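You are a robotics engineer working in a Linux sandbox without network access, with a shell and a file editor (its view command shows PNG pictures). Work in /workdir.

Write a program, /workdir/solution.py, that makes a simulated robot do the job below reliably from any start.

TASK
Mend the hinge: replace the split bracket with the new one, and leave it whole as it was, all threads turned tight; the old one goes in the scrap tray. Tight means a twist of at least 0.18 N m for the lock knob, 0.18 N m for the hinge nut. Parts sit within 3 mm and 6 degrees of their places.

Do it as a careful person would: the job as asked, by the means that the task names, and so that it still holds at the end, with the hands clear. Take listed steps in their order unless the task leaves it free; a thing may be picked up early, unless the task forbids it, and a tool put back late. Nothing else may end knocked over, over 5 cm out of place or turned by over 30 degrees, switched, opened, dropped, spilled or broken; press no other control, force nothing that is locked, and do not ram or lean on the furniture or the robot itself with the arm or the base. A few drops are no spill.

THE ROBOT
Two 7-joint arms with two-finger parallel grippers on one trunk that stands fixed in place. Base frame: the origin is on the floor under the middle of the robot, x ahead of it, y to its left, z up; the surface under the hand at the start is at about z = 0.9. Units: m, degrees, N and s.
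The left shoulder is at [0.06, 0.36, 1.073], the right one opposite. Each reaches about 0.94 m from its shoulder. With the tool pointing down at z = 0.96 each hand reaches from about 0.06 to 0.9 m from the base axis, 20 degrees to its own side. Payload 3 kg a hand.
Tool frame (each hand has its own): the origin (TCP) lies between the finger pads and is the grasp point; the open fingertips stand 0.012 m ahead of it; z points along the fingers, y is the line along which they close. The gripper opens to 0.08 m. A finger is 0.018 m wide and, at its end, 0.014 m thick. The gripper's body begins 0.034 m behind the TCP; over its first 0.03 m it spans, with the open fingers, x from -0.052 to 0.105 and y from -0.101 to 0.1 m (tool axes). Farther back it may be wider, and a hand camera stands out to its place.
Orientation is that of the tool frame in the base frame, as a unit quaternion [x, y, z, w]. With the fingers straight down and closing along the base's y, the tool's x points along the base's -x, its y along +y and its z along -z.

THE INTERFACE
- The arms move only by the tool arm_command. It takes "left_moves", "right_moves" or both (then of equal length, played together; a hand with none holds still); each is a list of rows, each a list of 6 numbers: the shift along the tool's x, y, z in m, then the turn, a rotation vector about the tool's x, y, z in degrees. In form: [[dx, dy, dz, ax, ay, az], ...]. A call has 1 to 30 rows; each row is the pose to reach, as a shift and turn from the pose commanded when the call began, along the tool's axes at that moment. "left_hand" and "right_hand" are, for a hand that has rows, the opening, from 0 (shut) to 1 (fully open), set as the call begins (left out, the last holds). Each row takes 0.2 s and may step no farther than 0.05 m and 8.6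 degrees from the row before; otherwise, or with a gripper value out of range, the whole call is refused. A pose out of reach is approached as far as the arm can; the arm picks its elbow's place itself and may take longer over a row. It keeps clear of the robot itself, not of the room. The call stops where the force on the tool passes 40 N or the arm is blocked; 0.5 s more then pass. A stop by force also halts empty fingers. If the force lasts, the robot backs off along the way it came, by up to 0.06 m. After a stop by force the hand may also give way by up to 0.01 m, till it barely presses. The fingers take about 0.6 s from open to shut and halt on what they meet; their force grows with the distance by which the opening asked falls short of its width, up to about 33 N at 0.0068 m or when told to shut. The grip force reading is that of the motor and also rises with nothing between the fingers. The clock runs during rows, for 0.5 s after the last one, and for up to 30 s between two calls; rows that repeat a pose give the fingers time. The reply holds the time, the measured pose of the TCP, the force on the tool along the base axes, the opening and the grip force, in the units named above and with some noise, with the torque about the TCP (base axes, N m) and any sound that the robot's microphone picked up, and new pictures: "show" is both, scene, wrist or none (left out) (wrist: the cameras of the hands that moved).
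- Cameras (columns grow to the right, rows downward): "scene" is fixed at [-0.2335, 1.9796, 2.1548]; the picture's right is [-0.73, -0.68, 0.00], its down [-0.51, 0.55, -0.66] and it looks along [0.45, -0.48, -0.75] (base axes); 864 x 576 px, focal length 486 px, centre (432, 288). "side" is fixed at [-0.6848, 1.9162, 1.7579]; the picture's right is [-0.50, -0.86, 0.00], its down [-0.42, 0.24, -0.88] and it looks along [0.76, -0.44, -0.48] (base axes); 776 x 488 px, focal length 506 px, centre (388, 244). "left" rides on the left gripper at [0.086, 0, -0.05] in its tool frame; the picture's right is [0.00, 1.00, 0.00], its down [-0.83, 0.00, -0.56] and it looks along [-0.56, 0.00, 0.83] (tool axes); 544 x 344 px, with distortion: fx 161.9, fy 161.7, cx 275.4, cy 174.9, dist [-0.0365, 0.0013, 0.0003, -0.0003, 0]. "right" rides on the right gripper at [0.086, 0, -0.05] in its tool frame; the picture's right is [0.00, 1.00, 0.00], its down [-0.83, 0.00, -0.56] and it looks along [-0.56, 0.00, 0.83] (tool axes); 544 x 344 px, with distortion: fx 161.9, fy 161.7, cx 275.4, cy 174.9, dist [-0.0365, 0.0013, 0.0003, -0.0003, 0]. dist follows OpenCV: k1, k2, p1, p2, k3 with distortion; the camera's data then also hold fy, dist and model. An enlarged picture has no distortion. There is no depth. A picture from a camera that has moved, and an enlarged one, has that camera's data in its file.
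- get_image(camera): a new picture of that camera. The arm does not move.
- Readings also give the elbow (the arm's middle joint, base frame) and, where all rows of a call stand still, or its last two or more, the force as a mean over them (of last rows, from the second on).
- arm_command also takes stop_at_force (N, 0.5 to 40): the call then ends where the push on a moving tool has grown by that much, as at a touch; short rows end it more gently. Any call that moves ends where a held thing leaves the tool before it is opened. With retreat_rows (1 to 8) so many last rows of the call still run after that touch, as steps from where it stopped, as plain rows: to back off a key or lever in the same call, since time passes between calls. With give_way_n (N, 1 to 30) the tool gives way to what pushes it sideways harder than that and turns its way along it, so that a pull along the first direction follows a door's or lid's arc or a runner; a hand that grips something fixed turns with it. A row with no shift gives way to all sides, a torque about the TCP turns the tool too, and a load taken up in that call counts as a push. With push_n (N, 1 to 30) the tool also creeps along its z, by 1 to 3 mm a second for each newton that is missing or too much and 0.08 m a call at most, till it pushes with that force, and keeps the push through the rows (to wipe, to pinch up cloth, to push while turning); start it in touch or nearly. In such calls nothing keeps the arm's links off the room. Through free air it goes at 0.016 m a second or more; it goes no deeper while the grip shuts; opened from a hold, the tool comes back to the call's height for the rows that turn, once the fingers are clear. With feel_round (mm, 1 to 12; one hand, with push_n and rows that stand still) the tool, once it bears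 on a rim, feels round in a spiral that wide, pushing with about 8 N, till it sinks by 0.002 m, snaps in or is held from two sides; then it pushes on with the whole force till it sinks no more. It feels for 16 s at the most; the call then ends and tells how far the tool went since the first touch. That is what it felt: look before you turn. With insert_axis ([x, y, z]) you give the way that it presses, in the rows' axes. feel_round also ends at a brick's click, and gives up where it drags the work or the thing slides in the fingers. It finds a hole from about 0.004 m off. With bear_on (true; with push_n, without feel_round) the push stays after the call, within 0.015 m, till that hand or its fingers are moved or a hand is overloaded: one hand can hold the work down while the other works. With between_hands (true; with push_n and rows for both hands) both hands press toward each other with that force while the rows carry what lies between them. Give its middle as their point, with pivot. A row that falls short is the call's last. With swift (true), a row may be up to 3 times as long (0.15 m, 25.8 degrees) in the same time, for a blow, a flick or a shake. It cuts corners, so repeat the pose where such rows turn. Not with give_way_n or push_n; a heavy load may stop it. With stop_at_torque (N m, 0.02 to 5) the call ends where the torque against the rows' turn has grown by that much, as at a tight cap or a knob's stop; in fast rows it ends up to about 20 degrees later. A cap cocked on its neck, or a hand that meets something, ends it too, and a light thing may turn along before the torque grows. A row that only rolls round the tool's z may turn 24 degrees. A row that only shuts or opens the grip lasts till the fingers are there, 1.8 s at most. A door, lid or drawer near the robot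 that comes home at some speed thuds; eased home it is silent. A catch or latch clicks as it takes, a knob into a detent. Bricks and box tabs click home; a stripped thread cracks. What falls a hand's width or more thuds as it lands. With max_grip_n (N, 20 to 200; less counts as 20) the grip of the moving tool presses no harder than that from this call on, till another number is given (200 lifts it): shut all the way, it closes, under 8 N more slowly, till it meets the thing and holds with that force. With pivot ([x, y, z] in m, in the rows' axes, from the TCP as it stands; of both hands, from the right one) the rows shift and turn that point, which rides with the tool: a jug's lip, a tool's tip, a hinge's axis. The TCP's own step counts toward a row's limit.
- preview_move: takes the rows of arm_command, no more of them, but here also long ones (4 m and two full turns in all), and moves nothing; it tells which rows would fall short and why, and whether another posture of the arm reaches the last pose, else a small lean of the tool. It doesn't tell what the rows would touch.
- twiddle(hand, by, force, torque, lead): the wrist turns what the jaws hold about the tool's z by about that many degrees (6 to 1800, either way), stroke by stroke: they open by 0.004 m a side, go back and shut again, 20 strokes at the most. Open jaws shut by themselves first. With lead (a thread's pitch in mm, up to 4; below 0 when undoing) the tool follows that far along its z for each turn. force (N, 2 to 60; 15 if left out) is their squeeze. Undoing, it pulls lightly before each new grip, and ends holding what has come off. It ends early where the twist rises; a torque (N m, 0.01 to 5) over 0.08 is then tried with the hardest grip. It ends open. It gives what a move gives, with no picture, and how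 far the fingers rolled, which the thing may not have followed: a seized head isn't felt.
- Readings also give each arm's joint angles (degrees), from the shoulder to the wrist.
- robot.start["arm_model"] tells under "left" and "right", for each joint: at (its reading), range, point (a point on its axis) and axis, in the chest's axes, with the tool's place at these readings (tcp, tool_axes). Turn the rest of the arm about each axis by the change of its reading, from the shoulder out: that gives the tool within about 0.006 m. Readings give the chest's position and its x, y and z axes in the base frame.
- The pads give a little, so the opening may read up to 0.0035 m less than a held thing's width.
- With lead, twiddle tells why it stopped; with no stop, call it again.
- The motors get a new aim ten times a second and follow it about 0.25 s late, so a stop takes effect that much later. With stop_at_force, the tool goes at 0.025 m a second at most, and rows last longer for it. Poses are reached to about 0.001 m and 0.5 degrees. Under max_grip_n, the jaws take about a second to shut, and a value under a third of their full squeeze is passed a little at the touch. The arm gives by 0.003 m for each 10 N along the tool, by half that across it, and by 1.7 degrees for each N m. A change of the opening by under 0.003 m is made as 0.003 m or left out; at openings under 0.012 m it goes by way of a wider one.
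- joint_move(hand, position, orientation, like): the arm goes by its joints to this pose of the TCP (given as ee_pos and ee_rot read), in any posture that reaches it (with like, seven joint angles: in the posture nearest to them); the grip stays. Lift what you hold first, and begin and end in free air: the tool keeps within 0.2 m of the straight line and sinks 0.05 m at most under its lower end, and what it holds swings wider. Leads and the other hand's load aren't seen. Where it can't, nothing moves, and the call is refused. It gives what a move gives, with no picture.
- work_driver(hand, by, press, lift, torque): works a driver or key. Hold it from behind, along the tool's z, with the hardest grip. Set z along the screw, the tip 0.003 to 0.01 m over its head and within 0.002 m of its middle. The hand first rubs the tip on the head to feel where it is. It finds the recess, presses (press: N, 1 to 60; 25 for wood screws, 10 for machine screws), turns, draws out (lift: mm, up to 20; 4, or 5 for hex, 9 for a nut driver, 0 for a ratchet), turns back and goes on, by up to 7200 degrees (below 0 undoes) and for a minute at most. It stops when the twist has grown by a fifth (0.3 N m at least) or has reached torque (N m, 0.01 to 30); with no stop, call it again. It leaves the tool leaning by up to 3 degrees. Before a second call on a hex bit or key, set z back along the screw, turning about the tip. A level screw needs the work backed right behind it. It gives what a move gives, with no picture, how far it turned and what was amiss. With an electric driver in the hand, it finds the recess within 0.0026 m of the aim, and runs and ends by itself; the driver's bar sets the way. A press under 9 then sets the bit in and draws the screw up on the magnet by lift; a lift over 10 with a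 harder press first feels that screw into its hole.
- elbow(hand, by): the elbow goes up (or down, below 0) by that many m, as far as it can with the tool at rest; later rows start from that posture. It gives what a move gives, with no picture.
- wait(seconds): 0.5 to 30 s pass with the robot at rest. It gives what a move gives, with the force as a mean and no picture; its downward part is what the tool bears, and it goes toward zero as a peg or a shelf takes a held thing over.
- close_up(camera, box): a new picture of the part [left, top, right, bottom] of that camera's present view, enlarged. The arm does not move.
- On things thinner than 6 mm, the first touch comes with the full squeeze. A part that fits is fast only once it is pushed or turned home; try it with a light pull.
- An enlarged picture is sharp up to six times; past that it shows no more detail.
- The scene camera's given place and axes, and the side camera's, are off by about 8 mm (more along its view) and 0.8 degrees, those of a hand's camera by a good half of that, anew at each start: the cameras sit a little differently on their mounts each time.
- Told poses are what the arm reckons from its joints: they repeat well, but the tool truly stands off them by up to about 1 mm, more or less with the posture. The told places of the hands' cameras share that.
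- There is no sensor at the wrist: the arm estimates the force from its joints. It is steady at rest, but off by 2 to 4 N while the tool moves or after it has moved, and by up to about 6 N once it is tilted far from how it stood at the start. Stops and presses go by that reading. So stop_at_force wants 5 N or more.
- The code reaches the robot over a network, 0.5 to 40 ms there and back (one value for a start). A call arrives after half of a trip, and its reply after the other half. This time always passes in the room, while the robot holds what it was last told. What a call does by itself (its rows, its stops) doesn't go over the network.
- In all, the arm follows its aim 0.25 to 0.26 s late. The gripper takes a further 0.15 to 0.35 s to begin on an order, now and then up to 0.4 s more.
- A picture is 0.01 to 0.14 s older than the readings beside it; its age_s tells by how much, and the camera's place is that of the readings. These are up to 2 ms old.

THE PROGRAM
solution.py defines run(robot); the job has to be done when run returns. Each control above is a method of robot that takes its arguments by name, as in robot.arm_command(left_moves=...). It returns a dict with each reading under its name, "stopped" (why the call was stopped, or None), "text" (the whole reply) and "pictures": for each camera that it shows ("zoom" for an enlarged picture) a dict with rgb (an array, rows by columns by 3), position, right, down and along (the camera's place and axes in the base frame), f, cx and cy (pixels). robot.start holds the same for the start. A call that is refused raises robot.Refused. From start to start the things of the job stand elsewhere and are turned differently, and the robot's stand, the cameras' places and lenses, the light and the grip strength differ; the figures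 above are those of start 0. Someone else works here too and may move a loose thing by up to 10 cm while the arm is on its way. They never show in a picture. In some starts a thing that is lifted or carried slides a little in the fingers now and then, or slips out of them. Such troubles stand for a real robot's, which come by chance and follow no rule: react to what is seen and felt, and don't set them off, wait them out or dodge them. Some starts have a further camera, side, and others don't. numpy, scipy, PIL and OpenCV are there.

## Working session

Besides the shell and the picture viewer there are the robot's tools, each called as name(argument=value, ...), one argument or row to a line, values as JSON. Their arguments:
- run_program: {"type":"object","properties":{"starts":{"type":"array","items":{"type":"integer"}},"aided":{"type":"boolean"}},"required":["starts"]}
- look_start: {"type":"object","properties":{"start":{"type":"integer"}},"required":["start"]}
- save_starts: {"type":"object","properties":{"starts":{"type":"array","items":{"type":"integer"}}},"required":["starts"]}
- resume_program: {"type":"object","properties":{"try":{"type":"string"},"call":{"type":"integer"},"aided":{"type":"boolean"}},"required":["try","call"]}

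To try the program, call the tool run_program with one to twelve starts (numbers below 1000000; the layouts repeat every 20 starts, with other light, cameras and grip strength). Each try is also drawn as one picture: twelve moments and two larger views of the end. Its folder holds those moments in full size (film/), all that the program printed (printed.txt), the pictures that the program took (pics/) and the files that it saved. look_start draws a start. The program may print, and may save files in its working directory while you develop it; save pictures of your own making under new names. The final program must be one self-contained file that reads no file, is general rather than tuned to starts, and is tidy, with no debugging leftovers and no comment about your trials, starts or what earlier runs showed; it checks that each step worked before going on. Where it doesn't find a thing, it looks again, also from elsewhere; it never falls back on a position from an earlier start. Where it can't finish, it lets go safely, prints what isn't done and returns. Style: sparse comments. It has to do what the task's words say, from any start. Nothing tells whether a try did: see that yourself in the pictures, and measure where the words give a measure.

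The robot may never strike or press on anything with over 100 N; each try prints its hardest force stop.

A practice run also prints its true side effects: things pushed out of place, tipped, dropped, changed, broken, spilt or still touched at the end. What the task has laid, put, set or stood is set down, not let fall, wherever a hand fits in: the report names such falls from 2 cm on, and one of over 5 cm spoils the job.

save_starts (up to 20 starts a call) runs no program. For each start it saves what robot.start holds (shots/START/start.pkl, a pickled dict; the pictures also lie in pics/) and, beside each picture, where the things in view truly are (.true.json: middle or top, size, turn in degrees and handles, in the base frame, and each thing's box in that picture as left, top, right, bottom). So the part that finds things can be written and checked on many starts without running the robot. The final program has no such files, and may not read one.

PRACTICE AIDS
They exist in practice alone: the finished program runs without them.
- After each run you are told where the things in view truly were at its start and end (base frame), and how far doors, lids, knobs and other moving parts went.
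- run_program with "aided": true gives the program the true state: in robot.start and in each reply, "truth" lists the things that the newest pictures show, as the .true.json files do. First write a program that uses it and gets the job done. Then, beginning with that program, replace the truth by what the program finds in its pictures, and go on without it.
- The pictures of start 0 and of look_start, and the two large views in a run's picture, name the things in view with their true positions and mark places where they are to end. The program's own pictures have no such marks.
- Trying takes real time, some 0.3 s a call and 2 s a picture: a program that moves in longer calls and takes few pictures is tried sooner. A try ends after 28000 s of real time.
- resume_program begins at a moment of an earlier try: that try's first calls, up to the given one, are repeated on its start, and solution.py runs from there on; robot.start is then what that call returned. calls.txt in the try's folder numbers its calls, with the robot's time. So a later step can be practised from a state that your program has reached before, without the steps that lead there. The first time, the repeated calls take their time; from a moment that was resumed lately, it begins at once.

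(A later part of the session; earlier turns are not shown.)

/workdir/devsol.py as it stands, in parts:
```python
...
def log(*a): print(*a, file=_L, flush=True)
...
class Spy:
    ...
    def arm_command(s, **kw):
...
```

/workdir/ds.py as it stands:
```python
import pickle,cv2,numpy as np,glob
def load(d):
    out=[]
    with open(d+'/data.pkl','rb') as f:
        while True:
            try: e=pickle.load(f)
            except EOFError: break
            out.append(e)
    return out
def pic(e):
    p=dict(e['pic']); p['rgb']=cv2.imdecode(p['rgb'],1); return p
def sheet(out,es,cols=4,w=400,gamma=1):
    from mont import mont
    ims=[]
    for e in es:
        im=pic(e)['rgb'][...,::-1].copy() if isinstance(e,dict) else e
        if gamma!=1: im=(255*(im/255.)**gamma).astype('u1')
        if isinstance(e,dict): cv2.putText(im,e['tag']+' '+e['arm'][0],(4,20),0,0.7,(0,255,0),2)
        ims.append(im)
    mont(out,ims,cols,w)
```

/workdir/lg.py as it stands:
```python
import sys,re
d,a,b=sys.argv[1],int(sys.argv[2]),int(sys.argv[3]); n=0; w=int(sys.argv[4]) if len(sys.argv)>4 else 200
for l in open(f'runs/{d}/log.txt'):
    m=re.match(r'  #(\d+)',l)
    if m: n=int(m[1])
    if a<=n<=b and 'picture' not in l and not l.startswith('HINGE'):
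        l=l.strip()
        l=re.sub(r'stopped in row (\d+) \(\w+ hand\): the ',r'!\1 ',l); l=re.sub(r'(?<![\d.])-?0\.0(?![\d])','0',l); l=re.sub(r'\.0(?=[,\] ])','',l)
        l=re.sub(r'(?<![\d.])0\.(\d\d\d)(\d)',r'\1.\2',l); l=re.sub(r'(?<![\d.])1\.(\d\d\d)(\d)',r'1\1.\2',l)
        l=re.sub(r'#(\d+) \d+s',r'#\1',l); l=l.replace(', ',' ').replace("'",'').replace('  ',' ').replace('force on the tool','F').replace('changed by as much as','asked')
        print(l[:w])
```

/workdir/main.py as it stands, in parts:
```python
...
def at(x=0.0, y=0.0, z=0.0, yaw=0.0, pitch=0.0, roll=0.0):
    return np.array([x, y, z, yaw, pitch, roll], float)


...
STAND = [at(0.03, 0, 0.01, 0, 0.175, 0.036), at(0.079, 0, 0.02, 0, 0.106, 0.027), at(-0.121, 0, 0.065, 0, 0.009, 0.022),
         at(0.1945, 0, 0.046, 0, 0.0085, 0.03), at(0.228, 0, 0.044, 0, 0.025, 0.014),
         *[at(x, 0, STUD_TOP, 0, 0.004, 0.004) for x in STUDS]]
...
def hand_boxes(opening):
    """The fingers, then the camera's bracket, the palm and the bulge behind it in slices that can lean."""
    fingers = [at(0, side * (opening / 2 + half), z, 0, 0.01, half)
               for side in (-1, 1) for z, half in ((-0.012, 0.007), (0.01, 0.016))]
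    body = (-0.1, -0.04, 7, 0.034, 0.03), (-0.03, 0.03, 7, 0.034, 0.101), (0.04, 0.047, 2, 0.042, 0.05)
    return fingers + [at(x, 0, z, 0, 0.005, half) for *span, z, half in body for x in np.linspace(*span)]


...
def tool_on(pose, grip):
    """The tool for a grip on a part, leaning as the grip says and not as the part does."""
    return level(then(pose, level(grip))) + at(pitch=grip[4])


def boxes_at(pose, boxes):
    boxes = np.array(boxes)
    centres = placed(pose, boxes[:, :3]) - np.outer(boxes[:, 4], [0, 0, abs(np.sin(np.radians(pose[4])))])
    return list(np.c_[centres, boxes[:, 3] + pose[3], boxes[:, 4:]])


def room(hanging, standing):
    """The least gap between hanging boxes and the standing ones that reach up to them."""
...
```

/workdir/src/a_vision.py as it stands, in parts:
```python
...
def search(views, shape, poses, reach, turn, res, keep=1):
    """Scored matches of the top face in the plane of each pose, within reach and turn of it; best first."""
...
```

```bash
cd /workdir && python3 lg.py 010_start11 $(grep -B3 -m1 '^RAKE hinge cheek' runs/010_start11/log.txt | grep -o '#[0-9]*' | tail -1 | tr -d '#') 9999 190 | head -14; python3 lg.py 010_start16 578 630 190 | grep -v EXAM | head -50
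```

```text
EXAMINE hinge cheek 0.97 [455.2 010.7 908.1 | 93.2 1.6 -19.4] guess [457.3 010.7 994.7 | 89.7 0 0] mid [450.8 064.6 910.3] TRUE [0.452 0.064 0.911] yaw -86 tilt 23
RAKE hinge cheek [455.2 010.7 908.1 | 93.2 1.6 -19.4]
#339 l 5r [16.4 13.8 38.5 -6.3 -19.3 -36] {swift: 1} -> [453.2 085.3 1059.7 | -0.4 -20 -0.2] w72.4 F [1 -1 0] M0.15
#340 l 6r [36.7 0 100.7 0 0 0] {hand: 0} -> [452.4 085.7 952.5 | -0.3 -19.9 -0.1] w0 F [1 -2 0] M0.29
#341 l 1r [12 0 32.9 0 0 0] {force: 8} -> [451.9 085.1 929.2 | -0.3 -19.9 -0.1] w0 F [0 -1 1] M0.26 !1 F changed
#342 l 2r [78.7 0 -26.5 0 0 0] {force: 25} -> [369.8 085.8 927.6 | -0.3 -19.9 -0.1] w0 F [1 -1 -1] M0.06
#343 l 3r [-45.4 0 -124.8 0 0 0] -> [369.8 085.6 1060.2 | -0.3 -19.9 -0.2] w0 F [2 -1 -1] M-0.06
#344 l 1r [0 0 0 0 0 0] {hand: 0.62} -> [369.7 085.6 1060.3 | -0.3 -19.9 -0.1] w49.5 F [2 -1 0] M-0.02
#345 l 10r [-12.8 -21 -36.3 23.2 10 131.8] {swift: 1} -> [369.2 064.9 1098.6 | -133.6 0.1 -0.2] w49.5 F [1 -1 1] M-0.03
#347 l 7r [0 0 0 0 0 -90] {swift: 1} -> [369.4 065.4 1098.4 | -43.6 0 -0.1] w49.5 F [0 -1 0] M0.10
EXAMINE hinge cheek 0.27- [396.2 006.2 925.2 | 78.8 15.5 -3.9] guess [372.1 011.0 908.1 | 93.2 0 0] mid [406.3 058.3 914.6] TRUE [0.451 0.064 0.911] yaw -86 tilt 23
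#349 l 3r [0 0 -41.5 0 0 0] -> [369.1 064.9 1140.0 | -43.7 0 -0.1] w49.5 F [0 -1 -2] M0.08
#351 l 7r [-60.1 55.2 41.5 0 0 83.5] {swift: 1} -> [451.0 063.4 1098.5 | -127.3 0.1 -0.1] w49.5 F [-2 0 0] M0.13
#353 l 7r [0 0 0 0 0 -90] {swift: 1} -> [451.3 063.1 1098.9 | -37.4 -0.1 0.1] w49.5 F [0 -1 0] M0.13
RAKE hinge cheek [409.5 049.4 910.2 | 82.8 -5.1 -31.4]
#579 l 5r [17 -14.4 38.5 -6 -19.4 -34.2] {swift: 1} -> [416.5 096.9 1059.8 | 0.1 -19.9 -0.1] w71.6 F [-2 1 -1] M-0.01
#580 l 5r [34 0 93.4 0 0 0] {hand: 0} -> [416.1 097.1 960.7 | 0.2 -19.9 0.1] w0 F [-3 1 0] M0.00
#581 l 1r [12 0 32.9 0 0 0] {force: 8} -> [416.5 095.7 936.4 | 0.1 -20 0] w1.6 F [-2 -1 0] M0.08 !1 F passed i
#582 l 3r [90.8 0.3 -31 0 0 0] {force: 25} -> [320.4 096.5 935.1 | 0.2 -20 0] w0 F [-4 0 -1] M-0.15
#583 l 3r [-43 0 -118 0 0 0] -> [320.3 096.4 1060.3 | 0.1 -19.9 0] w0 F [-1 1 -2] M-0.07
#584 l 1r [0 0 0 0 0 0] {hand: 0.62} -> [320.9 095.5 1059.9 | 0.1 -19.9 0] w50.2 F [0 1 -2] M-0.03
#585 l 10r [-13 7.2 -36.2 23.5 9.8 133.1] {swift: 1} -> [320.1 103.2 1099.0 | -134.5 0 -0.1] w50.2 F [-3 0 -2] M0.01
#587 l 7r [0 0 0 0 0 -90] {swift: 1} -> [320.3 103.4 1099.0 | -44.6 0.1 0.1] w50.2 F [-2 0 -1] M0.03
#589 l 3r [-0.1 -0.2 -41.5 0 0 0] -> [320.0 102.0 1140.1 | -44.7 0 0.1] w50.2 F [-1 0 -1] M0.04
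#591 l 7r [-65.2 63.3 41.5 0 0 81.7] {swift: 1} -> [411.2 101.9 1098.4 | -126.4 0.1 -0.2] w50.2 F [-2 0 -1] M-0.01
#593 l 7r [0 0 0 0 0 -90] {swift: 1} -> [411.1 101.5 1098.4 | -36.4 0.4 0] w50.2 F [-1 0 -2] M0.01
RAKE hinge cheek [407.5 049.5 908.7 | 86.2 -1.5 -22.1]
#595 l 12r [288.7 306.6 -101.5 0 0 -49.4] {swift: 1} -> [359.9 520.0 1201.2 | 12.9 0.1 0.2] w50.2 F [-3 1 -1] M-0.06
#596 r 11r [69.6 467.3 110 31.1 7.8 -148.9] {swift: 1} -> [396.5 -051.3 1087.3 | 138.6 23.6 0] w37.1 F [0 0 2] M0.07
#597 r 5r [-82.7 -103.2 -3.4 18.7 6.1 -37] {swift: 1} -> [406.6 077.7 1057.9 | -179.9 30.2 0] w37.1 F [1 0 0] M-0.03
#598 r 6r [-51.6 0 89.4 0 0 0] {hand: 0} -> [406.7 077.3 954.0 | -179.7 30.3 0.1] w0 F [1 1 1] M0.03
#599 r 1r [-17.5 0 30.3 0 0 0] {force: 8} -> [407.1 077.4 930.9 | -179.8 30.3 -0.1] w0 F [2 1 1] M0.09 !1 F changed
#600 r 2r [-77.4 0 -42.4 0 0 0] {force: 25} -> [318.3 078.3 929.0 | -179.9 30.3 0] w0 F [1 1 1] M0.08
#601 r 3r [65.6 0 -113.5 0 0 0] -> [317.0 078.7 1060.0 | -179.9 30.3 -0.1] w0 F [2 0 0] M0.03
#602 r 1r [0 0 0 0 0 0] {hand: 0.62} -> [317.2 078.7 1060.0 | -179.9 30.3 0] w49.9 F [2 0 0] M0.03
#603 r 9r [21.7 -23.9 -31.9 -31.2 -18.2 116.4] {swift: 1} -> [320.9 102.9 1098.2 | 60.5 0.1 -0.1] w49.9 F [0 0 1] M-0.06
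#605 r 8r [0 0 0 0 0 -90] {swift: 1} -> [320.5 102.4 1098.3 | 150.3 0.1 0] w49.9 F [1 0 1] M-0.05
#607 r 8r [0 0 -41.5 0 0 90] {swift: 1} -> [320.8 102.8 1139.1 | 60.7 0 -0.2] w49.9 F [0 -1 0] M-0.16
#609 r 4r [-37.8 -64.6 41.5 0 0 6.5] -> [395.7 103.4 1098.1 | 53.9 0 -0.3] w49.9 F [1 0 1] M0.07
#611 r 7r [0 0 0 0 0 -90] {swift: 1} -> [395.8 103.4 1098.5 | 143.8 0.4 -0.1] w49.9 F [0 -1 0] M-0.02
RAKE hinge cheek [394.3 050.5 899.1 | 86.8 0 0]
#613 r 6r [11 21.6 38.5 14.1 43.5 -34.1] {swift: 1} -> [392.3 079.5 1060.1 | -179.8 45.3 0] w49.9 F [2 0 1] M0.15
#614 r 6r [-79.9 0 79.9 0 0 0] {hand: 0} -> [392.0 079.3 946.7 | -179.5 45.3 0.6] w0 F [1 -1 2] M0.33
#615 r 1r [-24.7 0 24.7 0 0 0] {force: 8} -> [392.4 079.0 922.5 | -179.6 45.2 0.4] w0 F [2 1 0] M0.10 !1 F changed
#616 r 2r [-53.6 0 -50.8 0 0 0] {force: 25} -> [319.2 079.5 922.3 | -179.7 45.5 0.4] w0 F [4 0 11] M0.10
#617 r 4r [98.6 0 -98.6 0 0 0] -> [317.5 079.8 1059.2 | -179.7 45 0.4] w0 F [3 1 0] M-0.05
#618 r 1r [0 0 0 0 0 0] {hand: 0.62} -> [317.8 079.5 1059.4 | -179.7 45 0.4] w49.9 F [2 1 1] M-0.07
#619 r 10r [29.7 -24 -24.8 -46.5 -27.1 112.3] {swift: 1} -> [321.6 103.5 1098.2 | 60.4 0 -0.3] w49.9 F [1 -1 0] M0.03
#621 r 7r [0 0 0 0 0 -90] {swift: 1} -> [321.1 103.5 1098.0 | 150.6 0.2 -0.1] w49.9 F [1 -1 0] M0.08
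RAKE hinge cheek [328.3 049.1 899.1 | 64.8 0 0]
#623 r 17r [339.9 525.1 -101.5 0 0 163.5] {swift: 1} -> [357.8 -520.7 1201.0 | -12.9 -0.4 -0.1] w49.9 F [2 0 0] M-0.02
#624 l 12r [90.9 -392.7 140 0 0 13.1] -> [358.8 117.1 1060.1 | -0.1 0.3 0.1] w50.2 F [-2 0 0] M0.08
#625 l 6r [0 0 115.9 0 0 0] {hand: 0} -> [358.2 118.0 944.1 | -0.1 0.5 0.1] w0 F [-1 2 2] M0.10
#626 l 1r [0 0 35 0 0 0] {force: 8} -> [358.9 117.3 920.5 | -0.1 0.5 0.1] w0 F [-3 0 -1] M0.05 !1 F changed
#627 l 1r [40.5 0 2 0 0 0] {force: 25} -> [318.8 117.2 920.7 | -0.1 0.2 0] w0 F [1 0 5] M-0.04
#628 l 4r [0 0 -141.5 0 0 0] -> [317.7 117.4 1060.0 | -0.1 0.3 0.1] w0 F [-1 1 -3] M-0.11
#629 l 1r [0 0 0 0 0 0] {hand: 0.62} -> [318.3 117.6 1060.1 | -0.1 0.3 0.2] w50.4 F [-1 0 0] M-0.11
MISHAP no good grip on the hinge cheek
#630 l 10r [8.9 -19 -38.5 0 0 136.2] {swift: 1} -> [309.5 098.2 1098.6 | -136.4 0.3 0] w50.4 F [-2 1 -1] M0.04Traceback (most recent call last):
  File "/workdir/lg.py", line 11, in <module>
    print(l[:w])
    ~~~~~^^^^^^^
BrokenPipeError: [Errno 32] Broken pipe
```

```bash
cd /workdir && python3 - <<'E'
import glob,re
for f in sorted(glob.glob('runs/010_*/log.txt')):
    cur=None
    for l in open(f):
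        if l.startswith('DROP'): cur=[re.sub(r'[\[\].]','',' '.join(l.split()[2:]))]
        elif cur is not None:
            if l.startswith('EXAMINE'): cur.append('E'+re.search(r'\d\.\d\d-?',l)[0])
            elif l.startswith('RAKE'): cur.append('R')
            elif l.startswith('TAKE'): cur.append('T'+l.split('[')[1].split(']')[0].split(',')[2].strip())
            elif l.startswith('MISHAP') and len(cur)>1: cur.append('!'+l[7:].strip()[-22:])
            elif l.startswith('FAIL'): cur.append(l.strip()[-24:])
            elif l.startswith('RESULT'):
                if ' FAIL ' in l: print(f[14:16],' '.join(cur)[:260])
                cur=None
E
grep -h -B1 -A4 "slipped out" runs/00[679]_*/log.txt | grep -E "^(EXAMINE|  #.*left the|  #.*held)" | sed -E 's/guess \[[^]]*\]//' | cut -c1-200 | head -30
```

```text
10 hinge nut at 126 65 110 -> 152 51 7 yaw -670 tilt 180 E0.95 R E0.25- E0.65- E0.13- E0.22- r hinge nut wasn't found
10 block at 129 -5 94 -> unseen E0.35- E0.55- E0.38- E0.22- pacer block wasn't found
10 arm at -4 10 95 -> unseen E0.50- E0.37- E0.26- E0.16-  handle arm wasn't found
10 ring at -12 13 94 -> unseen E0.50- E0.35- E0.36- E0.24- iction ring wasn't found
11 knob at  1 59 95 ->  5 77 14 yaw 1500 tilt 41 E0.82 T-20.0 ! lock knob hangs askew E0.79 T0.0 !nob isn't where it was E0.78 T0.0 !s missed the lock knob E0.67 T0.0 !nob isn't where it was E0.69 T0.0 !nob isn't where it was E0.68 T0.0 !nob isn't where it was E0
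11 ring at -28 27 96 -> -25 26 34 yaw -510 tilt 59 E0.41- E0.56- E0.46- E0.32- iction ring wasn't found
12 hinge nut at 116 32 110 -> 117 32 23 yaw 190 tilt 0 E0.98 R ge nut lies out of reach
12 hinge nut at  58 46 110 -> 55 48 11 yaw 320 tilt 40 E1.00 R E0.31- E0.65- E0.93- E0.27- r hinge nut wasn't found
14 hinge nut at 117 5 110 ->  601 341 -887 yaw 70 tilt 91 E0.63- E0.19- E0.26- E0.25- r hinge nut wasn't found
14 knob at  1 50 95 -> -16 68 19 yaw 1360 tilt 90 E0.58- E0.46- E0.45- E0.34- e lock knob wasn't found
14 arm at  0 0 97 -> -72 -0 63 yaw -900 tilt 0 FAIL out of reach
15 knob at -0 88 95 -> -1 76 16 yaw 1670 tilt 48 E0.66 T30.0 !out of reach !out of reach !out of reach !out of reach !out of reach !out of reach !out of reach !out of reach FAIL out of reach
15 cheek at  0 66 95 -> 55 58 11 yaw -960 tilt 21 E0.96 R E0.96 T0.0 !ing at the hinge cheek E0.99 T0.0 !ing at the hinge cheek E0.99 T0.0 !ing at the hinge cheek E0.99 T0.0 !ing at the hinge cheek E1.00 T0.0 !ing at the hinge cheek E1.00 T0.0 !ing at the hinge c
15 arm at -2 11 95 -> -72 -20 50 yaw -1190 tilt 33 E0.51- E0.21- E0.30- E0.51-  handle arm wasn't found
16 hinge nut at 115 14 111 -> 126 142 9 yaw 1630 tilt 180 E0.56- E0.70 T0.0 ! hinge nut hangs askew !or the outer hinge nut T0.0 !nut isn't where it was E0.31- E0.72 T0.0 ! hinge nut hangs askew !out of reach !out of reach !out of reach !out of reach FAIL out of 
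16 hinge nut at  58 43 109 -> 64 46 12 yaw 550 tilt 66 E0.64- E0.50- E0.58- !out of reach E0.63- E0.51- E0.58- E0.40- r hinge nut wasn't found
16 block at 124 -47 94 -> 120 -81 13 yaw -890 tilt 90 E0.55- E0.52- E0.18- pacer block wasn't found
16 arm at  0 23 95 -> -69 77 11 yaw -860 tilt 180 E0.55- E0.90 R E0.95 R E0.89 R E0.95 R !grip on the handle arm E0.92 R E0.95 R E0.94 R E0.92 R !grip on the handle arm E0.28- E0.38- E0.37- E0.16-  handle arm wasn't found
17 block at 102 20 96 -> 100 79 11 yaw -740 tilt 180 E0.32- E0.99 R E0.97 R E0.98 R E0.99 R !ip on the spacer block E0.98 R E0.99 R E0.97 R E0.99 R !ip on the spacer block E0.99 R E1.00 T0.0 !out of reach T0.0 !out of reach T0.0 !out of reach T0.0 !out of reach T
17 arm at -16 39 95 -> -88 77 18 yaw -1040 tilt 90 E0.27- E0.52- E0.14- E0.29-  handle arm wasn't found
17 ring at -7 8 95 -> -44 35 18 yaw 70 tilt 180 E0.80 R E0.46- E0.98 R E0.76 T0.0 !ing isn't where it was E0.71 T0.0 !ing isn't where it was E0.70 T0.0 !ing isn't where it was E0.71 T0.0 !ing isn't where it was E0.70 T0.0 !ing isn't where it was E0.71 T0.0 !ing i
  #200 348s r 8r [-61.7, 147.1, -0.3, -0.0, 0.0, -0.1]  -> [0.4974 0.0530 1.0077 | 90.6 -0.1 0.1] w0.0 F [-2.0, -0.0, 0.0] M-0.08 stopped in row 6 (right hand): the held thing left the tool; heard: th
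  #392 579s l 12r [110.0, 113.9, -0.0, 0.0, -0.0, -89.7]  -> [0.3461 0.2086 1.0116 | -178.2 0.0 -0.2] w0.0 F [-0.0, 2.0, -1.0] M-0.05 stopped in row 1 (left hand): the held thing left the tool; 
  #482 691s r 20r [-63.9, 3.9, 0.0, -0.0, 0.0, -158.7]  -> [0.3885 0.0075 1.0162 | 48.3 0.0 -0.1] w0.0 F [-0.0, 0.0, 0.0] M0.06 stopped in row 7 (right hand): the held thing left the tool; heard: thud
  #508 690s l 3r [0.0, 0.0, -35.0, 0.0, 0.0, 0.0] {'force': 15} -> [0.4069 -0.1702 0.9434 | -90.3 0.2 -0.0] w0.0 F [0.0, -1.0, -2.0] M0.08 stopped in row 2 (left hand): the held thing left the tool; 
  #1009 1502s r 4r [0.0, 0.0, -73.6, 0.0, -0.0, 0.0]  -> [0.4709 0.0780 1.0262 | 0.2 -0.2 -0.1] w0.0 F [-3.0, -1.0, -2.0] M-0.10 stopped in row 4 (right hand): the held thing left the tool;
  #429 633s l 3r [0.0, 0.0, -58.7, 0.0, 0.0, -0.0]  -> [0.4935 0.3306 1.0113 | -179.7 -0.0 0.3] w0.0 F [1.0, -1.0, 0.0] M0.00 stopped in row 3 (left hand): the held thing left the tool; 
  #515 738s r 3r [0.0, 0.0, -35.0, 0.0, 0.0, 0.0] {'force': 15} -> [0.3596 0.0059 0.9585 | 107.5 0.0 -0.3] w27.4 F [0.0, -2.0, -0.0] M-0.05 stopped in row 3 (right hand): the held thing left the tool;
```

```bash
cd /workdir && for s in 14 15 16 17; do echo == $s; n=$(grep -B1 -m1 'MISHAP out of reach' runs/010_start$s/log.txt | grep -o '#[0-9]*' | tr -d '#'); python3 lg.py 010_start$s $((n-5)) $((n+3)) 170 | grep -v ^STEP; done; grep -c "out of reach" runs/00[79]_*/log.txt | grep -v ':0'; head -c 1500 runs/010_start14/calls.txt
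```

```text
== 14
#378 l 1r [0 0 0 0 0 0] {hand: 0.9} -> [654.7 -009.9 1008.3 | -90 -0.2 0.1] w71.4 F [-1 -2 0] M-0.17
#379 l 6r [0 0 -1 0 0 0] -> [654.9 -009.7 1009.5 | -90 -0.2 0.1] w71.4 F [-1 -3 0] M-0.20
DROP handle arm at [ 0. 0. 97.] -> [-72. -0. 63.] yaw -90 tilt 0
MISHAP slipped out of the fingers
#382 l 2r [-0.2 0.1 -50.5 0 0 0] -> [655.1 -008.9 1060.0 | -90 -0.2 0.1] w71.4 F [-2 0 1] M-0.07
#383 l 4r [-4.9 -0.1 -48.1 0.1 0.2 32.2] {swift: 1} -> [655.2 -008.2 1061.9 | -91 -0.2 0] w71.4 F [-2 0 0] M-0.21
MISHAP out of reach
#384 l 4r [-6.3 -0.4 -46.2 0 0.2 31.2] {swift: 1} -> [655.2 -008.0 1064.6 | -92.8 -0.2 0] w71.4 F [-2 0 1] M-0.04
MISHAP out of reach
#385 l 6r [-6.5 -0.2 -43.5 0 0.2 29.4] -> [656.1 -008.0 1067.4 | -94.6 -0.2 -0.1] w71.4 F [-3 0 1] M-0.10
MISHAP out of reach
#386 l 6r [-6.7 -0.9 -40.7 0 0.3 27.6] -> [656.1 -007.9 1069.6 | -96.2 -0.2 -0.2] w71.4 F [-3 -1 0] M-0.12
MISHAP out of reach
== 15
#236 r 1r [-12.5 0 21.7 0 0 0] {force: 8} -> [585.7 -093.5 929.1 | 168 30.1 0] w52.4 F [-1 1 0] M0.02
#237 r 1r [0 0 0 0 0 0] {hand: 0} -> [585.7 -093.5 929.0 | 168 30.1 0] w40.9 F [-1 1 0] M0.01
#238 r 3r [17.5 0 -30.3 0 0 0] {force: 15} -> [585.8 -093.8 964.0 | 168 30.1 0] w40.9 F [-1 0 -1] M0.03
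HOLD lock knob True 0.79 [019.4 -002.7 -021.3 | -46.8 -35.9 22] was [011.5 -000.0 -019.9 | -40 -23.9 18.7] mid [ 582.1 -091.9 0.947 ] TRUE [0.579 -0.092 0.952] yaw 167 ti
#240 r 3r [25 -4 -53.8 -7 10.6 -4] -> [581.9 -088.9 1023.2 | 174.2 40.2 10.6] w40.9 F [-1 2 0] M-0.14
#241 r 20r [-33.8 -193.1 -64.9 -101.7 -22 118.4] -> [565.8 036.2 1023.8 | 77.9 40.5 10.2] w40.9 F [-2 -1 1] M-0.11
MISHAP out of reach
#242 r 16r [-118.5 67.5 -89.9 -80.8 -17.2 93.4] -> [565.6 036.6 1023.8 | 77.4 40.1 10] w40.9 F [-1 -1 0] M-0.15
MISHAP out of reach
#243 r 16r [-118.5 68.1 -88.8 -80.3 -16.9 93.3] -> [564.9 036.9 1023.8 | 77 40 10] w40.9 F [-1 -1 0] M-0.21
MISHAP out of reach
#244 r 16r [-118.2 68.5 -88.1 -79.9 -16.8 93.1] -> [564.2 038.1 1023.7 | 76.5 39.9 9.9] w40.9 F [-1 -2 1] M-0.18
MISHAP out of reach
== 16
#312 l 6r [0 0 -113 0 0 0] -> [409.3 324.4 1026.6 | 0.1 0 -0.3] w24.8 F [-2 0 -2] M-0.10
#313 l 6r [100 40 0 0 0 0] -> [309.7 364.9 1025.7 | 0.1 0.1 -0.1] w24.8 F [0 0 -1] M0.02
#314 l 6r [0 0 74 0 0 0] -> [310.0 364.8 951.9 | 0.1 0 -0.1] w24.8 F [-2 1 -1] M0.05
HOLD outer hinge nut False 0.43 [000.0 000.0 -018.0 | 0 0 0] was [000.0 000.0 -018.0 | 0 0 0] mid [0.31  364.8 941.9] TRUE [0.309 0.365 0.948] yaw 142 tilt 180
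#316 l 1r [0 0 0 0 0 0] -> [310.0 364.7 952.0 | 0.1 0 -0.1] w24.8 F [-2 1 -1] M0.04
#317 l 2r [0 0 39 0 0 0] {force: 7} -> [310.0 364.6 950.1 | 0.1 0 -0.1] w24.8 F [-3 1 -2] M0.04
MISHAP out of reach
#318 l 3r [-0.3 -0.2 -3.2 -0.1 0 0.2] -> [310.5 363.6 953.5 | 0.1 0.1 -0.1] w24.8 F [-1 3 -3] M-0.03
HOLD outer hinge nut False 0.44 [000.0 000.0 -018.0 | 0 0 0] was [000.0 000.0 -018.0 | 0 0 0] mid [310.5 363.6 943.5] TRUE [0.31 0.364 0.949] yaw 142 tilt 180
#320 l 1r [0 0 0 0 0 0] -> [310.4 363.6 953.5 | 0.1 0.1 -0.1] w24.8 F [-1 3 -3] M-0.04
== 17
#451 l 9r [-11.1 -14.2 -21.5 0 0 125.2] {swift: 1} -> [402.6 117.6 1081.2 | -125.2 0.1 0.1] w50.2 F [-1 1 1] M0.16
#453 l 7r [0 0 0 0 0 -90] {swift: 1} -> [402.6 117.7 1081.1 | -35.2 -0.4 0.2] w50.2 F [-1 -1 1] M0.13
EXAMINE spacer block 1.00 [417.0 118.1 899.7 | 126.5 10.1 -12.1] guess [402.5 117.8 899.9 | 127.8 0 0] mid [0.414 118.3 910.3] TRUE [0.414 0.118 0.911] yaw -53 tilt 163
TAKE spacer block left [-0.018 0 0] [417.0 118.1 899.7 | 126.5 10.1 -12.1]
#455 l 9r [-18.3 0.3 16.1 0 0 148.6] {swift: 1} -> [417.5 107.3 1064.9 | 175.6 0.1 0] w50.2 F [0 -1 1] M0.10
#456 l 5r [5.3 3.1 5.4 0 0 49.5] {swift: 1} -> [422.9 103.6 1059.8 | 132.6 -0.2 -0.2] w50.2 F [1 1 1] M0.01
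MISHAP out of reach
TAKE spacer block left [-0.018 0 0] [417.0 118.1 899.7 | 126.5 10.1 -12.1]
#457 l 3r [-0.5 -0.2 -0.2 -0.2 0.2 6.1] -> [423.6 102.8 1060.2 | 132.4 -0.2 -0.1] w50.2 F [0 0 1] M-0.08
MISHAP out of reach
TAKE spacer block left [-0.018 0 0] [417.0 118.1 899.7 | 126.5 10.1 -12.1]
#458 l 3r [-1.6 -0.2 0.2 -0.1 0.2 5.8] -> [423.6 101.2 1060.2 | 132.1 -0.5 -0.4] w50.2 F [0 0 1] M-0.10
MISHAP out of reach
TAKE spacer block left [-0.018 0 0] [417.0 118.1 899.7 | 126.5 10.1 -12.1]
#459 l 3r [-2.8 -1.2 0.2 -0.4 0.6 5.6] -> [424.2 100.4 1059.3 | 131.6 -0.4 -0.4] w50.2 F [1 1 1] M-0.04
MISHAP out of reach
TAKE spacer block left [-0.018 0 0] [417.0 118.1 899.7 | 126.5 10.1 -12.1]
runs/007_start12/log.txt:2
runs/007_start14/log.txt:12
runs/007_start15/log.txt:2
runs/009_start9/log.txt:5
1 2.7 s arm_command
2 4.8 s arm_command
3 4.8 s close_up
4 6.2 s arm_command
5 6.2 s close_up
6 7.8 s arm_command
7 7.8 s close_up
8 9.4 s arm_command
9 9.4 s close_up
10 10.2 s arm_command
11 12.1 s arm_command
12 12.1 s close_up
13 14.3 s arm_command
14 14.3 s close_up
15 15.2 s arm_command
16 16.4 s arm_command
17 16.5 s close_up
18 17.9 s arm_command
19 17.9 s close_up
20 21.1 s arm_command
21 22.6 s arm_command
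22 25.9 s arm_command
23 25.9 s close_up
24 27.3 s arm_command
25 27.4 s close_up
26 29.0 s arm_command
27 29.0 s close_up
28 30.6 s arm_command
29 30.6 s close_up
30 31.4 s arm_command
31 33.3 s arm_command
32 33.3 s close_up
33 35.3 s arm_command
34 35.3 s close_up
35 36.1 s arm_command
36 37.4 s arm_command
37 37.4 s close_up
38 38.8 s arm_command
39 38.8 s close_up
40 46.5 s arm_command
41 46.6 s close_up
42 48.5 s arm_command
43 48.5 s close_up
44 55.2 s arm_command
45 57.7 s arm_command
46 57.7 s close_up
47 59.7 s arm_command
48 59.7 s close_up
49 62.8 s arm_command
50 65.8 s arm_command
51 68.1 s arm_command
52 68.1 s close_up
53 69.7 s arm_command
54 70.5 s arm_command
55 71.5 s arm_command
56 71.5 s close_up
57 72.2 s arm_command
58 73.7 s arm_command
59 77.1 s arm_command
60 80.4 s arm_command
61 83.7 s arm_command
62 87.0 s arm_command
63 90.3 s arm_command
64 93.4 s arm_command
65 96.7 s arm_command
66 100.0 s arm_command
67 103.5 s arm_command
68 106.6 s arm_command
69 109.9 s arm_command
70 113.2 s arm_command
71 116.6 s arm_command
72 119.9 s arm_c
```

```bash
cd /workdir && for r in 009_start9 007_start12 007_start14 007_start15; do echo == $r; for n in $(grep -B1 'MISHAP out of reach' runs/$r/log.txt | grep -o '#[0-9]*' | tr -d '#' | head -3); do python3 lg.py $r $((n-1)) $n 150 | grep '^#'; done; done; python3 - <<'E'
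import pickle,numpy as np
d=pickle.load(open('shots/0/start.pkl','rb'))
for a in ('left',):
    m=d['arm_model'][a]
    for k,v in m.items():
        if k=='joints':
            for j in v: print(j)
        else: print(k,v)
print(list(d))
E
```

```text
== 009_start9
#843 r 3r [4 25.1 -98.7 0 0 0] -> [566.6 189.7 1004.5 | 91.6 2 14.2] w47 F [-2 -1 -3] M0.12
#843 r 3r [4 25.1 -98.7 0 0 0] -> [566.6 189.7 1004.5 | 91.6 2 14.2] w47 F [-2 -1 -3] M0.12
#844 r 2r [1.9 13.7 -53.8 0 0 0] -> [565.9 188.1 1014.3 | 91.5 1.9 14.2] w47 F [-1 -1 -2] M-0.10
#844 r 2r [1.9 13.7 -53.8 0 0 0] -> [565.9 188.1 1014.3 | 91.5 1.9 14.2] w47 F [-1 -1 -2] M-0.10
#845 r 2r [1.5 11.2 -44.3 0 0 0] -> [564.9 186.5 1026.7 | 91.1 1.8 14] w47 F [-1 -1 -1] M0.06
== 007_start12
== 007_start14
== 007_start15
at [13.15, -17.9, 8.9, 117.77, 2.78, 79.94, 21.17]
range [[-164.0, 164.0], [-99.0, 99.0], [-164.0, 164.0], [6.0, 174.0], [-164.0, 164.0], [-33.0, 179.0], [-209.0, 119.0]]
point [[0.06, 0.36, 0.0], [0.06, 0.36, 0.0], [-0.0346, 0.3821, 0.3007], [0.0381, 0.352, 0.3258], [0.4027, 0.2068, 0.3398], [0.4027, 0.2068, 0.3398], [0.4848, 0.175, 0.2328]]
axis [[0.0, 0.0, -1.0], [0.2275, 0.9738, 0.0], [0.2993, -0.0699, -0.9516], [0.3681, 0.9286, 0.0475], [-0.9184, 0.3551, 0.1747], [0.3606, 0.9327, -0.0003], [0.0001, 0.0002, 1.0]]
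slides [False, False, False, False, False, False, False]
tcp [0.4847, 0.175, 0.1328]
tool_axes [[-1.0, -0.0005, 0.0001], [-0.0005, 1.0, -0.0002], [-0.0001, -0.0002, -1.0]]
['stopped', 'text', 'time_s', 'left_ee_pos', 'left_ee_rot', 'left_force', 'left_moment', 'left_grip_width', 'left_grip_force', 'left_joint angles', 'left_elbow', 'right_ee_pos', 'right_ee_rot', 'right_force', 'right_moment', 'right_grip_width', 'right_grip_force', 'right_joint angles', 'right_elbow', 'chest position', 'chest axes', 'pictures', 'arm_model']
```

```bash
cd /workdir && cat > solution.py <<'E'
import numpy as np
from scipy.spatial.transform import Rotation
def run(robot):
    s=robot.start
    print('J',s['left_joint angles'],s['left_elbow'],'R',s['right_joint angles'],s['right_ee_pos'])
    rows=[[-4.9e-3*k/4,0,-48.1e-3*k/4,0,0,32.2*k/4] for k in (1,2,3,4)]
    o=robot.preview_move(left_moves=rows); print('PREV',o['text'][-600:])
    o=robot.arm_command(left_moves=rows,swift=True); print('TXT',[l for l in o['text'].split('\n') if not l.startswith(('left_','right_','chest','time'))],o['left_joint angles'])
    o=robot.joint_move(hand='left',position=[0.655,-0.014,1.108],orientation=(Rotation.from_euler('z',-122,degrees=True)*Rotation.from_quat([0,1,0,0])).as_quat().tolist(),like=[13,-18,9,118,3,80,21])
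    print('JM',[l for l in o['text'].split('\n') if not l.startswith(('left_','right_','chest'))],o['left_joint angles'],o['left_ee_pos'],o['left_elbow'])
E
```

```text
(no output)
```

resume_program(
  try="010_start14",
  call=382,
)

```text
start 14: the program ran to its end; ended at 577 s after 3 calls; force stops 0; side effects: hinge thumb1 on the floor; picture: runs/011_start14/film.png
truly, at the start (base frame, m): bracket middle [0.569, 0.468, 0.914], turned 61.0 degrees; friction ring middle [0.655, 0.06, 0.952], turned -90.0 degrees; spacer block middle [0.655, 0.147, 0.959], turned -90.0 degrees; handle arm middle [0.655, -0.014, 0.963], turned -90.0 degrees; hinge cheek middle [0.655, 0.114, 0.974], turned -90.0 degrees; lock knob middle [0.655, 0.058, 0.99], turned -90.0 degrees; hinge nut middle [0.655, 0.118, 0.986], turned -90.0 degrees; hinge nut middle [0.655, 0.176, 0.986], turned -90.0 degrees; split bracket middle [0.655, 0.137, 0.934], turned -90.0 degrees; hinge scrap top [0.59, -0.29, 0.904], turned -90.0 degrees; scrap tray middle [0.59, -0.29, 0.915], turned -90.0 degrees; hinge stand middle [0.655, 0.115, 0.943], turned -90.0 degrees; sanding block middle [0.82, -0.2, 0.915], turned -10.0 degrees; black filler strip middle [0.85, -0.096, 0.907], turned 9.0 degrees; black filler strip middle [0.85, -0.074, 0.907], turned 6.0 degrees; black filler strip middle [0.85, -0.052, 0.907], turned 3.0 degrees
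truly, at the end (base frame, m): bracket middle [0.569, 0.468, 0.914], turned 61.0 degrees; friction ring middle [0.655, 0.06, 0.952], turned -90.0 degrees; spacer block middle [0.539, 0.23, 0.911], turned 180.0 degrees; handle arm middle [0.655, -0.013, 0.963], turned -90.0 degrees; hinge cheek middle [0.508, 0.113, 0.904], turned -90.0 degrees; lock knob middle [0.549, -0.001, 0.911], turned 43.0 degrees; hinge nut middle [0.528, 0.284, 0.908], turned 160.0 degrees; hinge nut middle [1.284, 0.805, 0.01], turned -125.0 degrees; split bracket middle [0.655, 0.137, 0.934], turned -90.0 degrees; hinge scrap top [0.59, -0.29, 0.904], turned -90.0 degrees; hinge stand middle [0.655, 0.115, 0.943], turned -90.0 degrees; black filler strip middle [0.85, -0.03, 0.907], turned 0.0 degrees; black filler strip middle [0.85, -0.052, 0.907], turned 3.0 degrees; black filler strip middle [0.85, -0.074, 0.907], turned 6.0 degrees; pale plywood board middle [0.85, -0.063, 0.903], turned -90.0 degrees; black filler strip middle [0.85, -0.096, 0.907], turned 9.0 degrees
truly, parts that move: vice screw bar turns from 0 (shut) to 200 (open) degrees: 0 at the start, 0 to 0 on the way, 0 at the end; vice jaw slides from 0 (shut) to 80 (open) mm: 0 at the start, 0 to 0 on the way, 0 at the end; welder switch turns from -25 (shut) to 25 (open) degrees: -25 at the start, -25 to -25 on the way, -25 at the end
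J [163.4, -65.0, -91.7, 76.6, -65.1, 93.8, -29.5] [0.3591, 0.3629, 1.2051] R [-46.7, -41.5, 13.5, 136.3, 8.8, 84.1, -24.5] [0.3599, -0.5194, 1.2002]
PREV left hand would fall short: row 1, 2, 3, 4 (row 1: joint 1 at its end (1 is at the shoulder); short by 0.01 m and 7.0 degrees; another posture of the arm reaches the last pose)
TXT ['left hand out of reach, approached as far as the arm can: row 1 (row 1: joint 1 at its end (1 is at the shoulder); short by 0.01 m and 7.0 degrees)', "left joints allow a turn about the tool's z of: [180.0, -150.0]"] [163.4, -64.9, -91.6, 76.3, -65.1, 94.1, -30.6]
JM ['time_s: 576.9'] [-8.9, 46.1, 67.0, 71.0, -41.5, 87.8, -70.2] [0.6551, -0.014, 1.1079] [0.319, 0.3241, 1.2692]
```

```bash
cd /workdir && n=$(grep -B1 -m1 'MISHAP the fingers met something at the hinge cheek' runs/010_start15/log.txt | grep -o '#[0-9]*' | tr -d '#'); python3 lg.py 010_start15 $((n-7)) $((n)) 170; grep -E '^(EXAMINE|RAKE) handle' runs/010_start16/log.txt | head -5 | sed -E 's/guess \[[^]]*\]//' | cut -c1-170; grep -E "^(DROP|RESULT)" runs/010_start10/log.txt | tail -12 | cut -c1-100; cat > t.py <<'E'
import ds,re
es=ds.load('runs/010_start10'); out=[]
for w in ('spacer','handle','ring'):
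    E=[e for e in es if w in e['step']]
    i=[k for k,e in enumerate(E) if 'dist' in e['pic']][0]
    out+=E[i-2:i+1]
ds.sheet('v/a.png',out,3,420,.8)
E
python3 t.py
```

```text
SIGHT hinge cheek 0.98 [508.4 -090.5 908.2 | 82.8 1.5 18.6] was [508.6 -090.7 908.2 | 82.8 1.5 18.6] mid [ 516.4 -0.037  910.6] TRUE [0.516 -0.036 0.911] yaw -97 tilt 21
#287 r 8r [-0.2 0.2 111.3 0 0 0] {hand: 0.64} -> [518.5 -042.9 948.5 | 83 -0.1 -0.2] w49.5 F [-1 -1 -1] M-0.10
#288 r 2r [0.2 -0.1 -0.2 -0.2 0.1 0.2] -> [518.5 -043.0 948.5 | 82.5 -0.3 0.2] w49.5 F [-1 -1 -1] M-0.13
#289 r 2r [0.1 -0.1 -0.2 0.2 0.3 -0.3] -> [518.5 -042.9 948.5 | 83 0.2 -0.1] w49.5 F [-1 -2 0] M-0.11
SIGHT hinge cheek 0.98 [508.4 -090.0 908.3 | 82.9 1.4 18.6] was [508.4 -090.5 908.2 | 82.8 1.5 18.6] mid [ 516.3 -036.5 910.7] TRUE [0.516 -0.036 0.911] yaw -97 tilt 21
#291 r 1r [-0.4 0.2 0 0 0 -0.1] -> [518.5 -042.9 948.5 | 83 0.2 -0.1] w49.5 F [-1 -2 0] M-0.12
#292 r 1r [0 0 29.3 0 0 0] {force: 8} -> [518.9 -042.7 934.8 | 83 0.3 0] w49.5 F [-1 -1 0] M-0.10 !1 F changed
#293 r 1r [0 0 15.4 0 0 0] {force: 8} -> [518.9 -042.7 934.8 | 83.1 0.3 0] w49.5 F [-1 -1 0] M-0.04 !1 F changed
MISHAP the fingers met something at the hinge cheek
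EXAMINE handle arm 0.55- [0.3723 0.0637 0.8975 | 109.3 7.6 2.7]  mid [ 0.3965 -0.0039  0.9171]  TRUE [0.378, -0.009, 0.91] yaw -86.0 tilt 180
EXAMINE handle arm 0.90 [0.3728 0.0645 0.8985 | 94.6 0.0 0.0]  mid [ 0.3788 -0.009   0.9085]  TRUE [0.378, -0.009, 0.91] yaw -86.0 tilt 180
RAKE handle arm [0.3728 0.0645 0.8991 | 94.6 0.0 0.0]
EXAMINE handle arm 0.95 [0.3313 0.0621 0.8998 | 89.1 -0.5 -6.0]  mid [ 0.329  -0.0117  0.9091]  TRUE [0.329, -0.011, 0.91] yaw -91.0 tilt 180
RAKE handle arm [0.3313 0.0621 0.8998 | 89.1 -0.5 -6.0]
DROP lock knob at [ 6. 85. 95.] -> unseen
RESULT take off the lock knob ok1 ['#214 slipped out of fingers']
DROP hinge cheek at [-7. 56. 96.] -> unseen
RESULT take off the hinge cheek ok3 ['#257 slipped out of fingers', '#262 rake', '#272 rake']
DROP spacer block at [129.  -5.  94.] -> unseen
RESULT take off the spacer block FAIL ['#318 slipped out of fingers']
DROP handle arm at [-4. 10. 95.] -> unseen
RESULT take off the handle arm FAIL ['#404 slipped out of fingers']
DROP friction ring at [-12.  13.  94.] -> unseen
RESULT take off the friction ring FAIL ['#439 slipped out of fingers']
DROP split bracket at [-0. -0. 95.] -> unseen
RESULT scrap the split bracket ok2 ['#478 slipped out of fingers', '#497 fingers missed split bracke
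```

View /workdir/v/a.png

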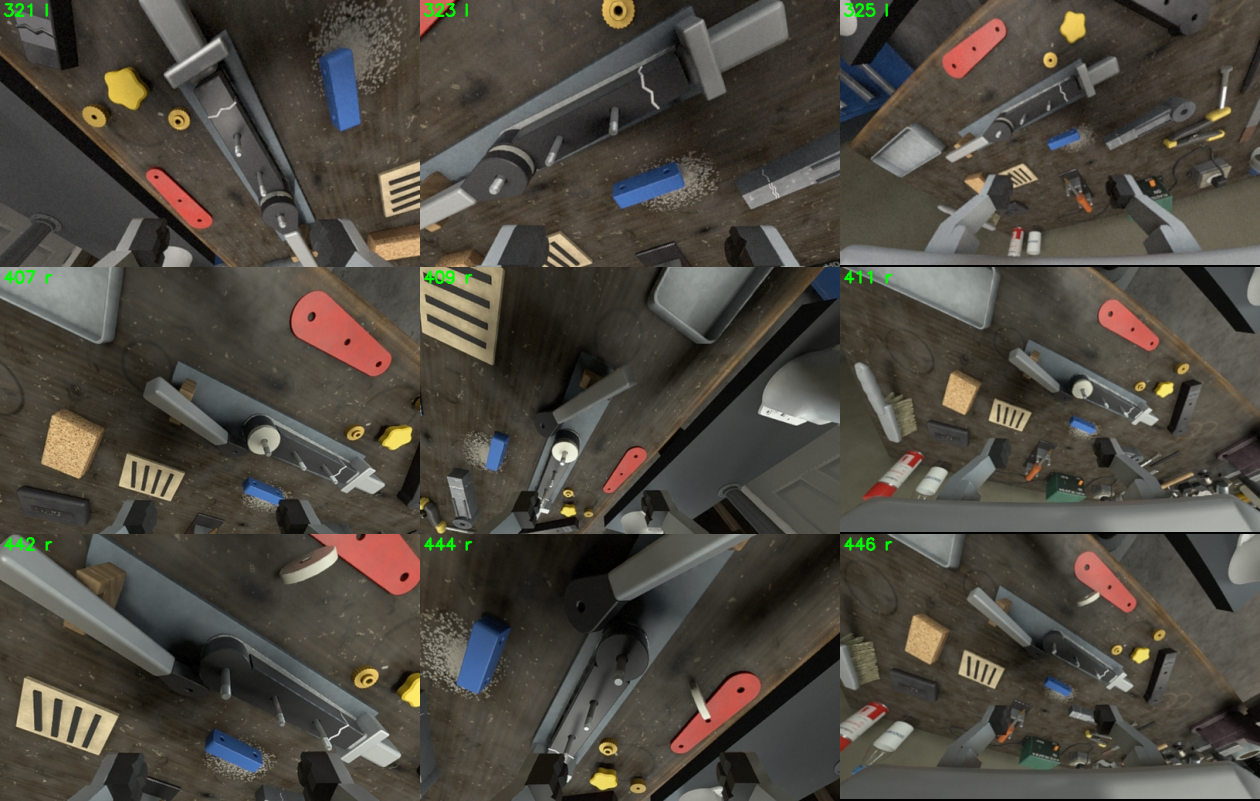

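```bash
cd /workdir && grep -E '^(CAL|HINGE)' runs/010_start15/log.txt | tail -3| cut -c1-150; awk '/^DROP hinge cheek/,/^RESULT/' runs/010_start15/log.txt | grep -E '^(TAKE|RAKE|MISH)' | head -12; diff <(sed -n '/def strain/,/def best_goal/p' runs/010_start15/solution.py) <(sed -n '/def strain/,/def best_goal/p' main.py); diff <(sed -n '/def choose_grip/,/def on_stud/p' runs/010_start15/solution.py) <(sed -n '/def choose_grip/,/def on_stud/p' main.py)
cat > t.py <<'E'
from main import *
import ds
e=[e for e in ds.load('runs/010_start15') if e['n']>285][0]; H=e['hinge']; print(H)
p=at(.5084,-.0905,.9082,82.8,1.5,18.6); tool=tool_on(p,at(.048,0,.013)); print(tool)
print(room(boxes_at(tool,hand_boxes(.051)),boxes_at(H,STAND)))
for b in boxes_at(H,STAND): print(np.round(b,3), round(room(boxes_at(tool,hand_boxes(.051)),[b]),4))
E
python3 t.py
```

```text
HINGE right [0.6550 -0.0909 0.9004 | 90.1 0.0 0.0]
HINGE right [0.6551 -0.0911 0.9004 | 90.0 0.0 0.0]
HINGE right [0.6552 -0.0910 0.9004 | 89.8 0.0 0.0]
MISHAP slipped out of the fingers
RAKE hinge cheek [0.5925 -0.0905 0.9116 | 84.0 3.2 -1.3]
TAKE hinge cheek right [0.048, 0.0, 0.0] [0.5086 -0.0907 0.9082 | 82.8 1.5 18.6]
MISHAP the fingers met something at the hinge cheek
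TAKE hinge cheek left [0.048, 180.0, 0.0] [0.5118 -0.0911 0.9004 | 83.0 0.0 0.0]
MISHAP the fingers met something at the hinge cheek
TAKE hinge cheek left [0.075, 180.0, 0.0] [0.5108 -0.0901 0.9003 | 82.8 0.0 0.0]
MISHAP the fingers met something at the hinge cheek
TAKE hinge cheek right [0.075, 0.0, 0.0] [0.5107 -0.0900 0.9003 | 82.8 0.0 0.0]
MISHAP the fingers met something at the hinge cheek
TAKE hinge cheek right [0.048, 0.0, 0.0] [0.5116 -0.0912 0.9004 | 83.0 0.0 0.0]
MISHAP the fingers met something at the hinge cheek
[ 0.65554809 -0.09100098  0.90039888 90.07714295  0.          0.        ]
[ 5.18568132e-01 -4.30945210e-02  9.19260274e-01  8.28000000e+01
  0.00000000e+00  0.00000000e+00]
0.02908284523195844
[ 6.5600e-01 -6.1000e-02  9.1000e-01  9.0077e+01  1.7500e-01  3.6000e-02] 0.0605
[ 6.5500e-01 -1.2000e-02  9.2000e-01  9.0077e+01  1.0600e-01  2.7000e-02] 0.0695
[ 6.5600e-01 -2.1200e-01  9.6500e-01  9.0077e+01  9.0000e-03  2.2000e-02] 0.1043
[6.5500e-01 1.0300e-01 9.4600e-01 9.0077e+01 8.0000e-03 3.0000e-02] 0.1403
[6.5500e-01 1.3700e-01 9.4400e-01 9.0077e+01 2.5000e-02 1.4000e-02] 0.1592
[ 6.5600e-01 -9.1000e-02  9.8600e-01  9.0077e+01  4.0000e-03  4.0000e-03] 0.0364
[ 6.5500e-01 -3.3000e-02  9.8600e-01  9.0077e+01  4.0000e-03  4.0000e-03] 0.0291
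[6.5500e-01 2.5000e-02 9.8600e-01 9.0077e+01 4.0000e-03 4.0000e-03] 0.0452
```

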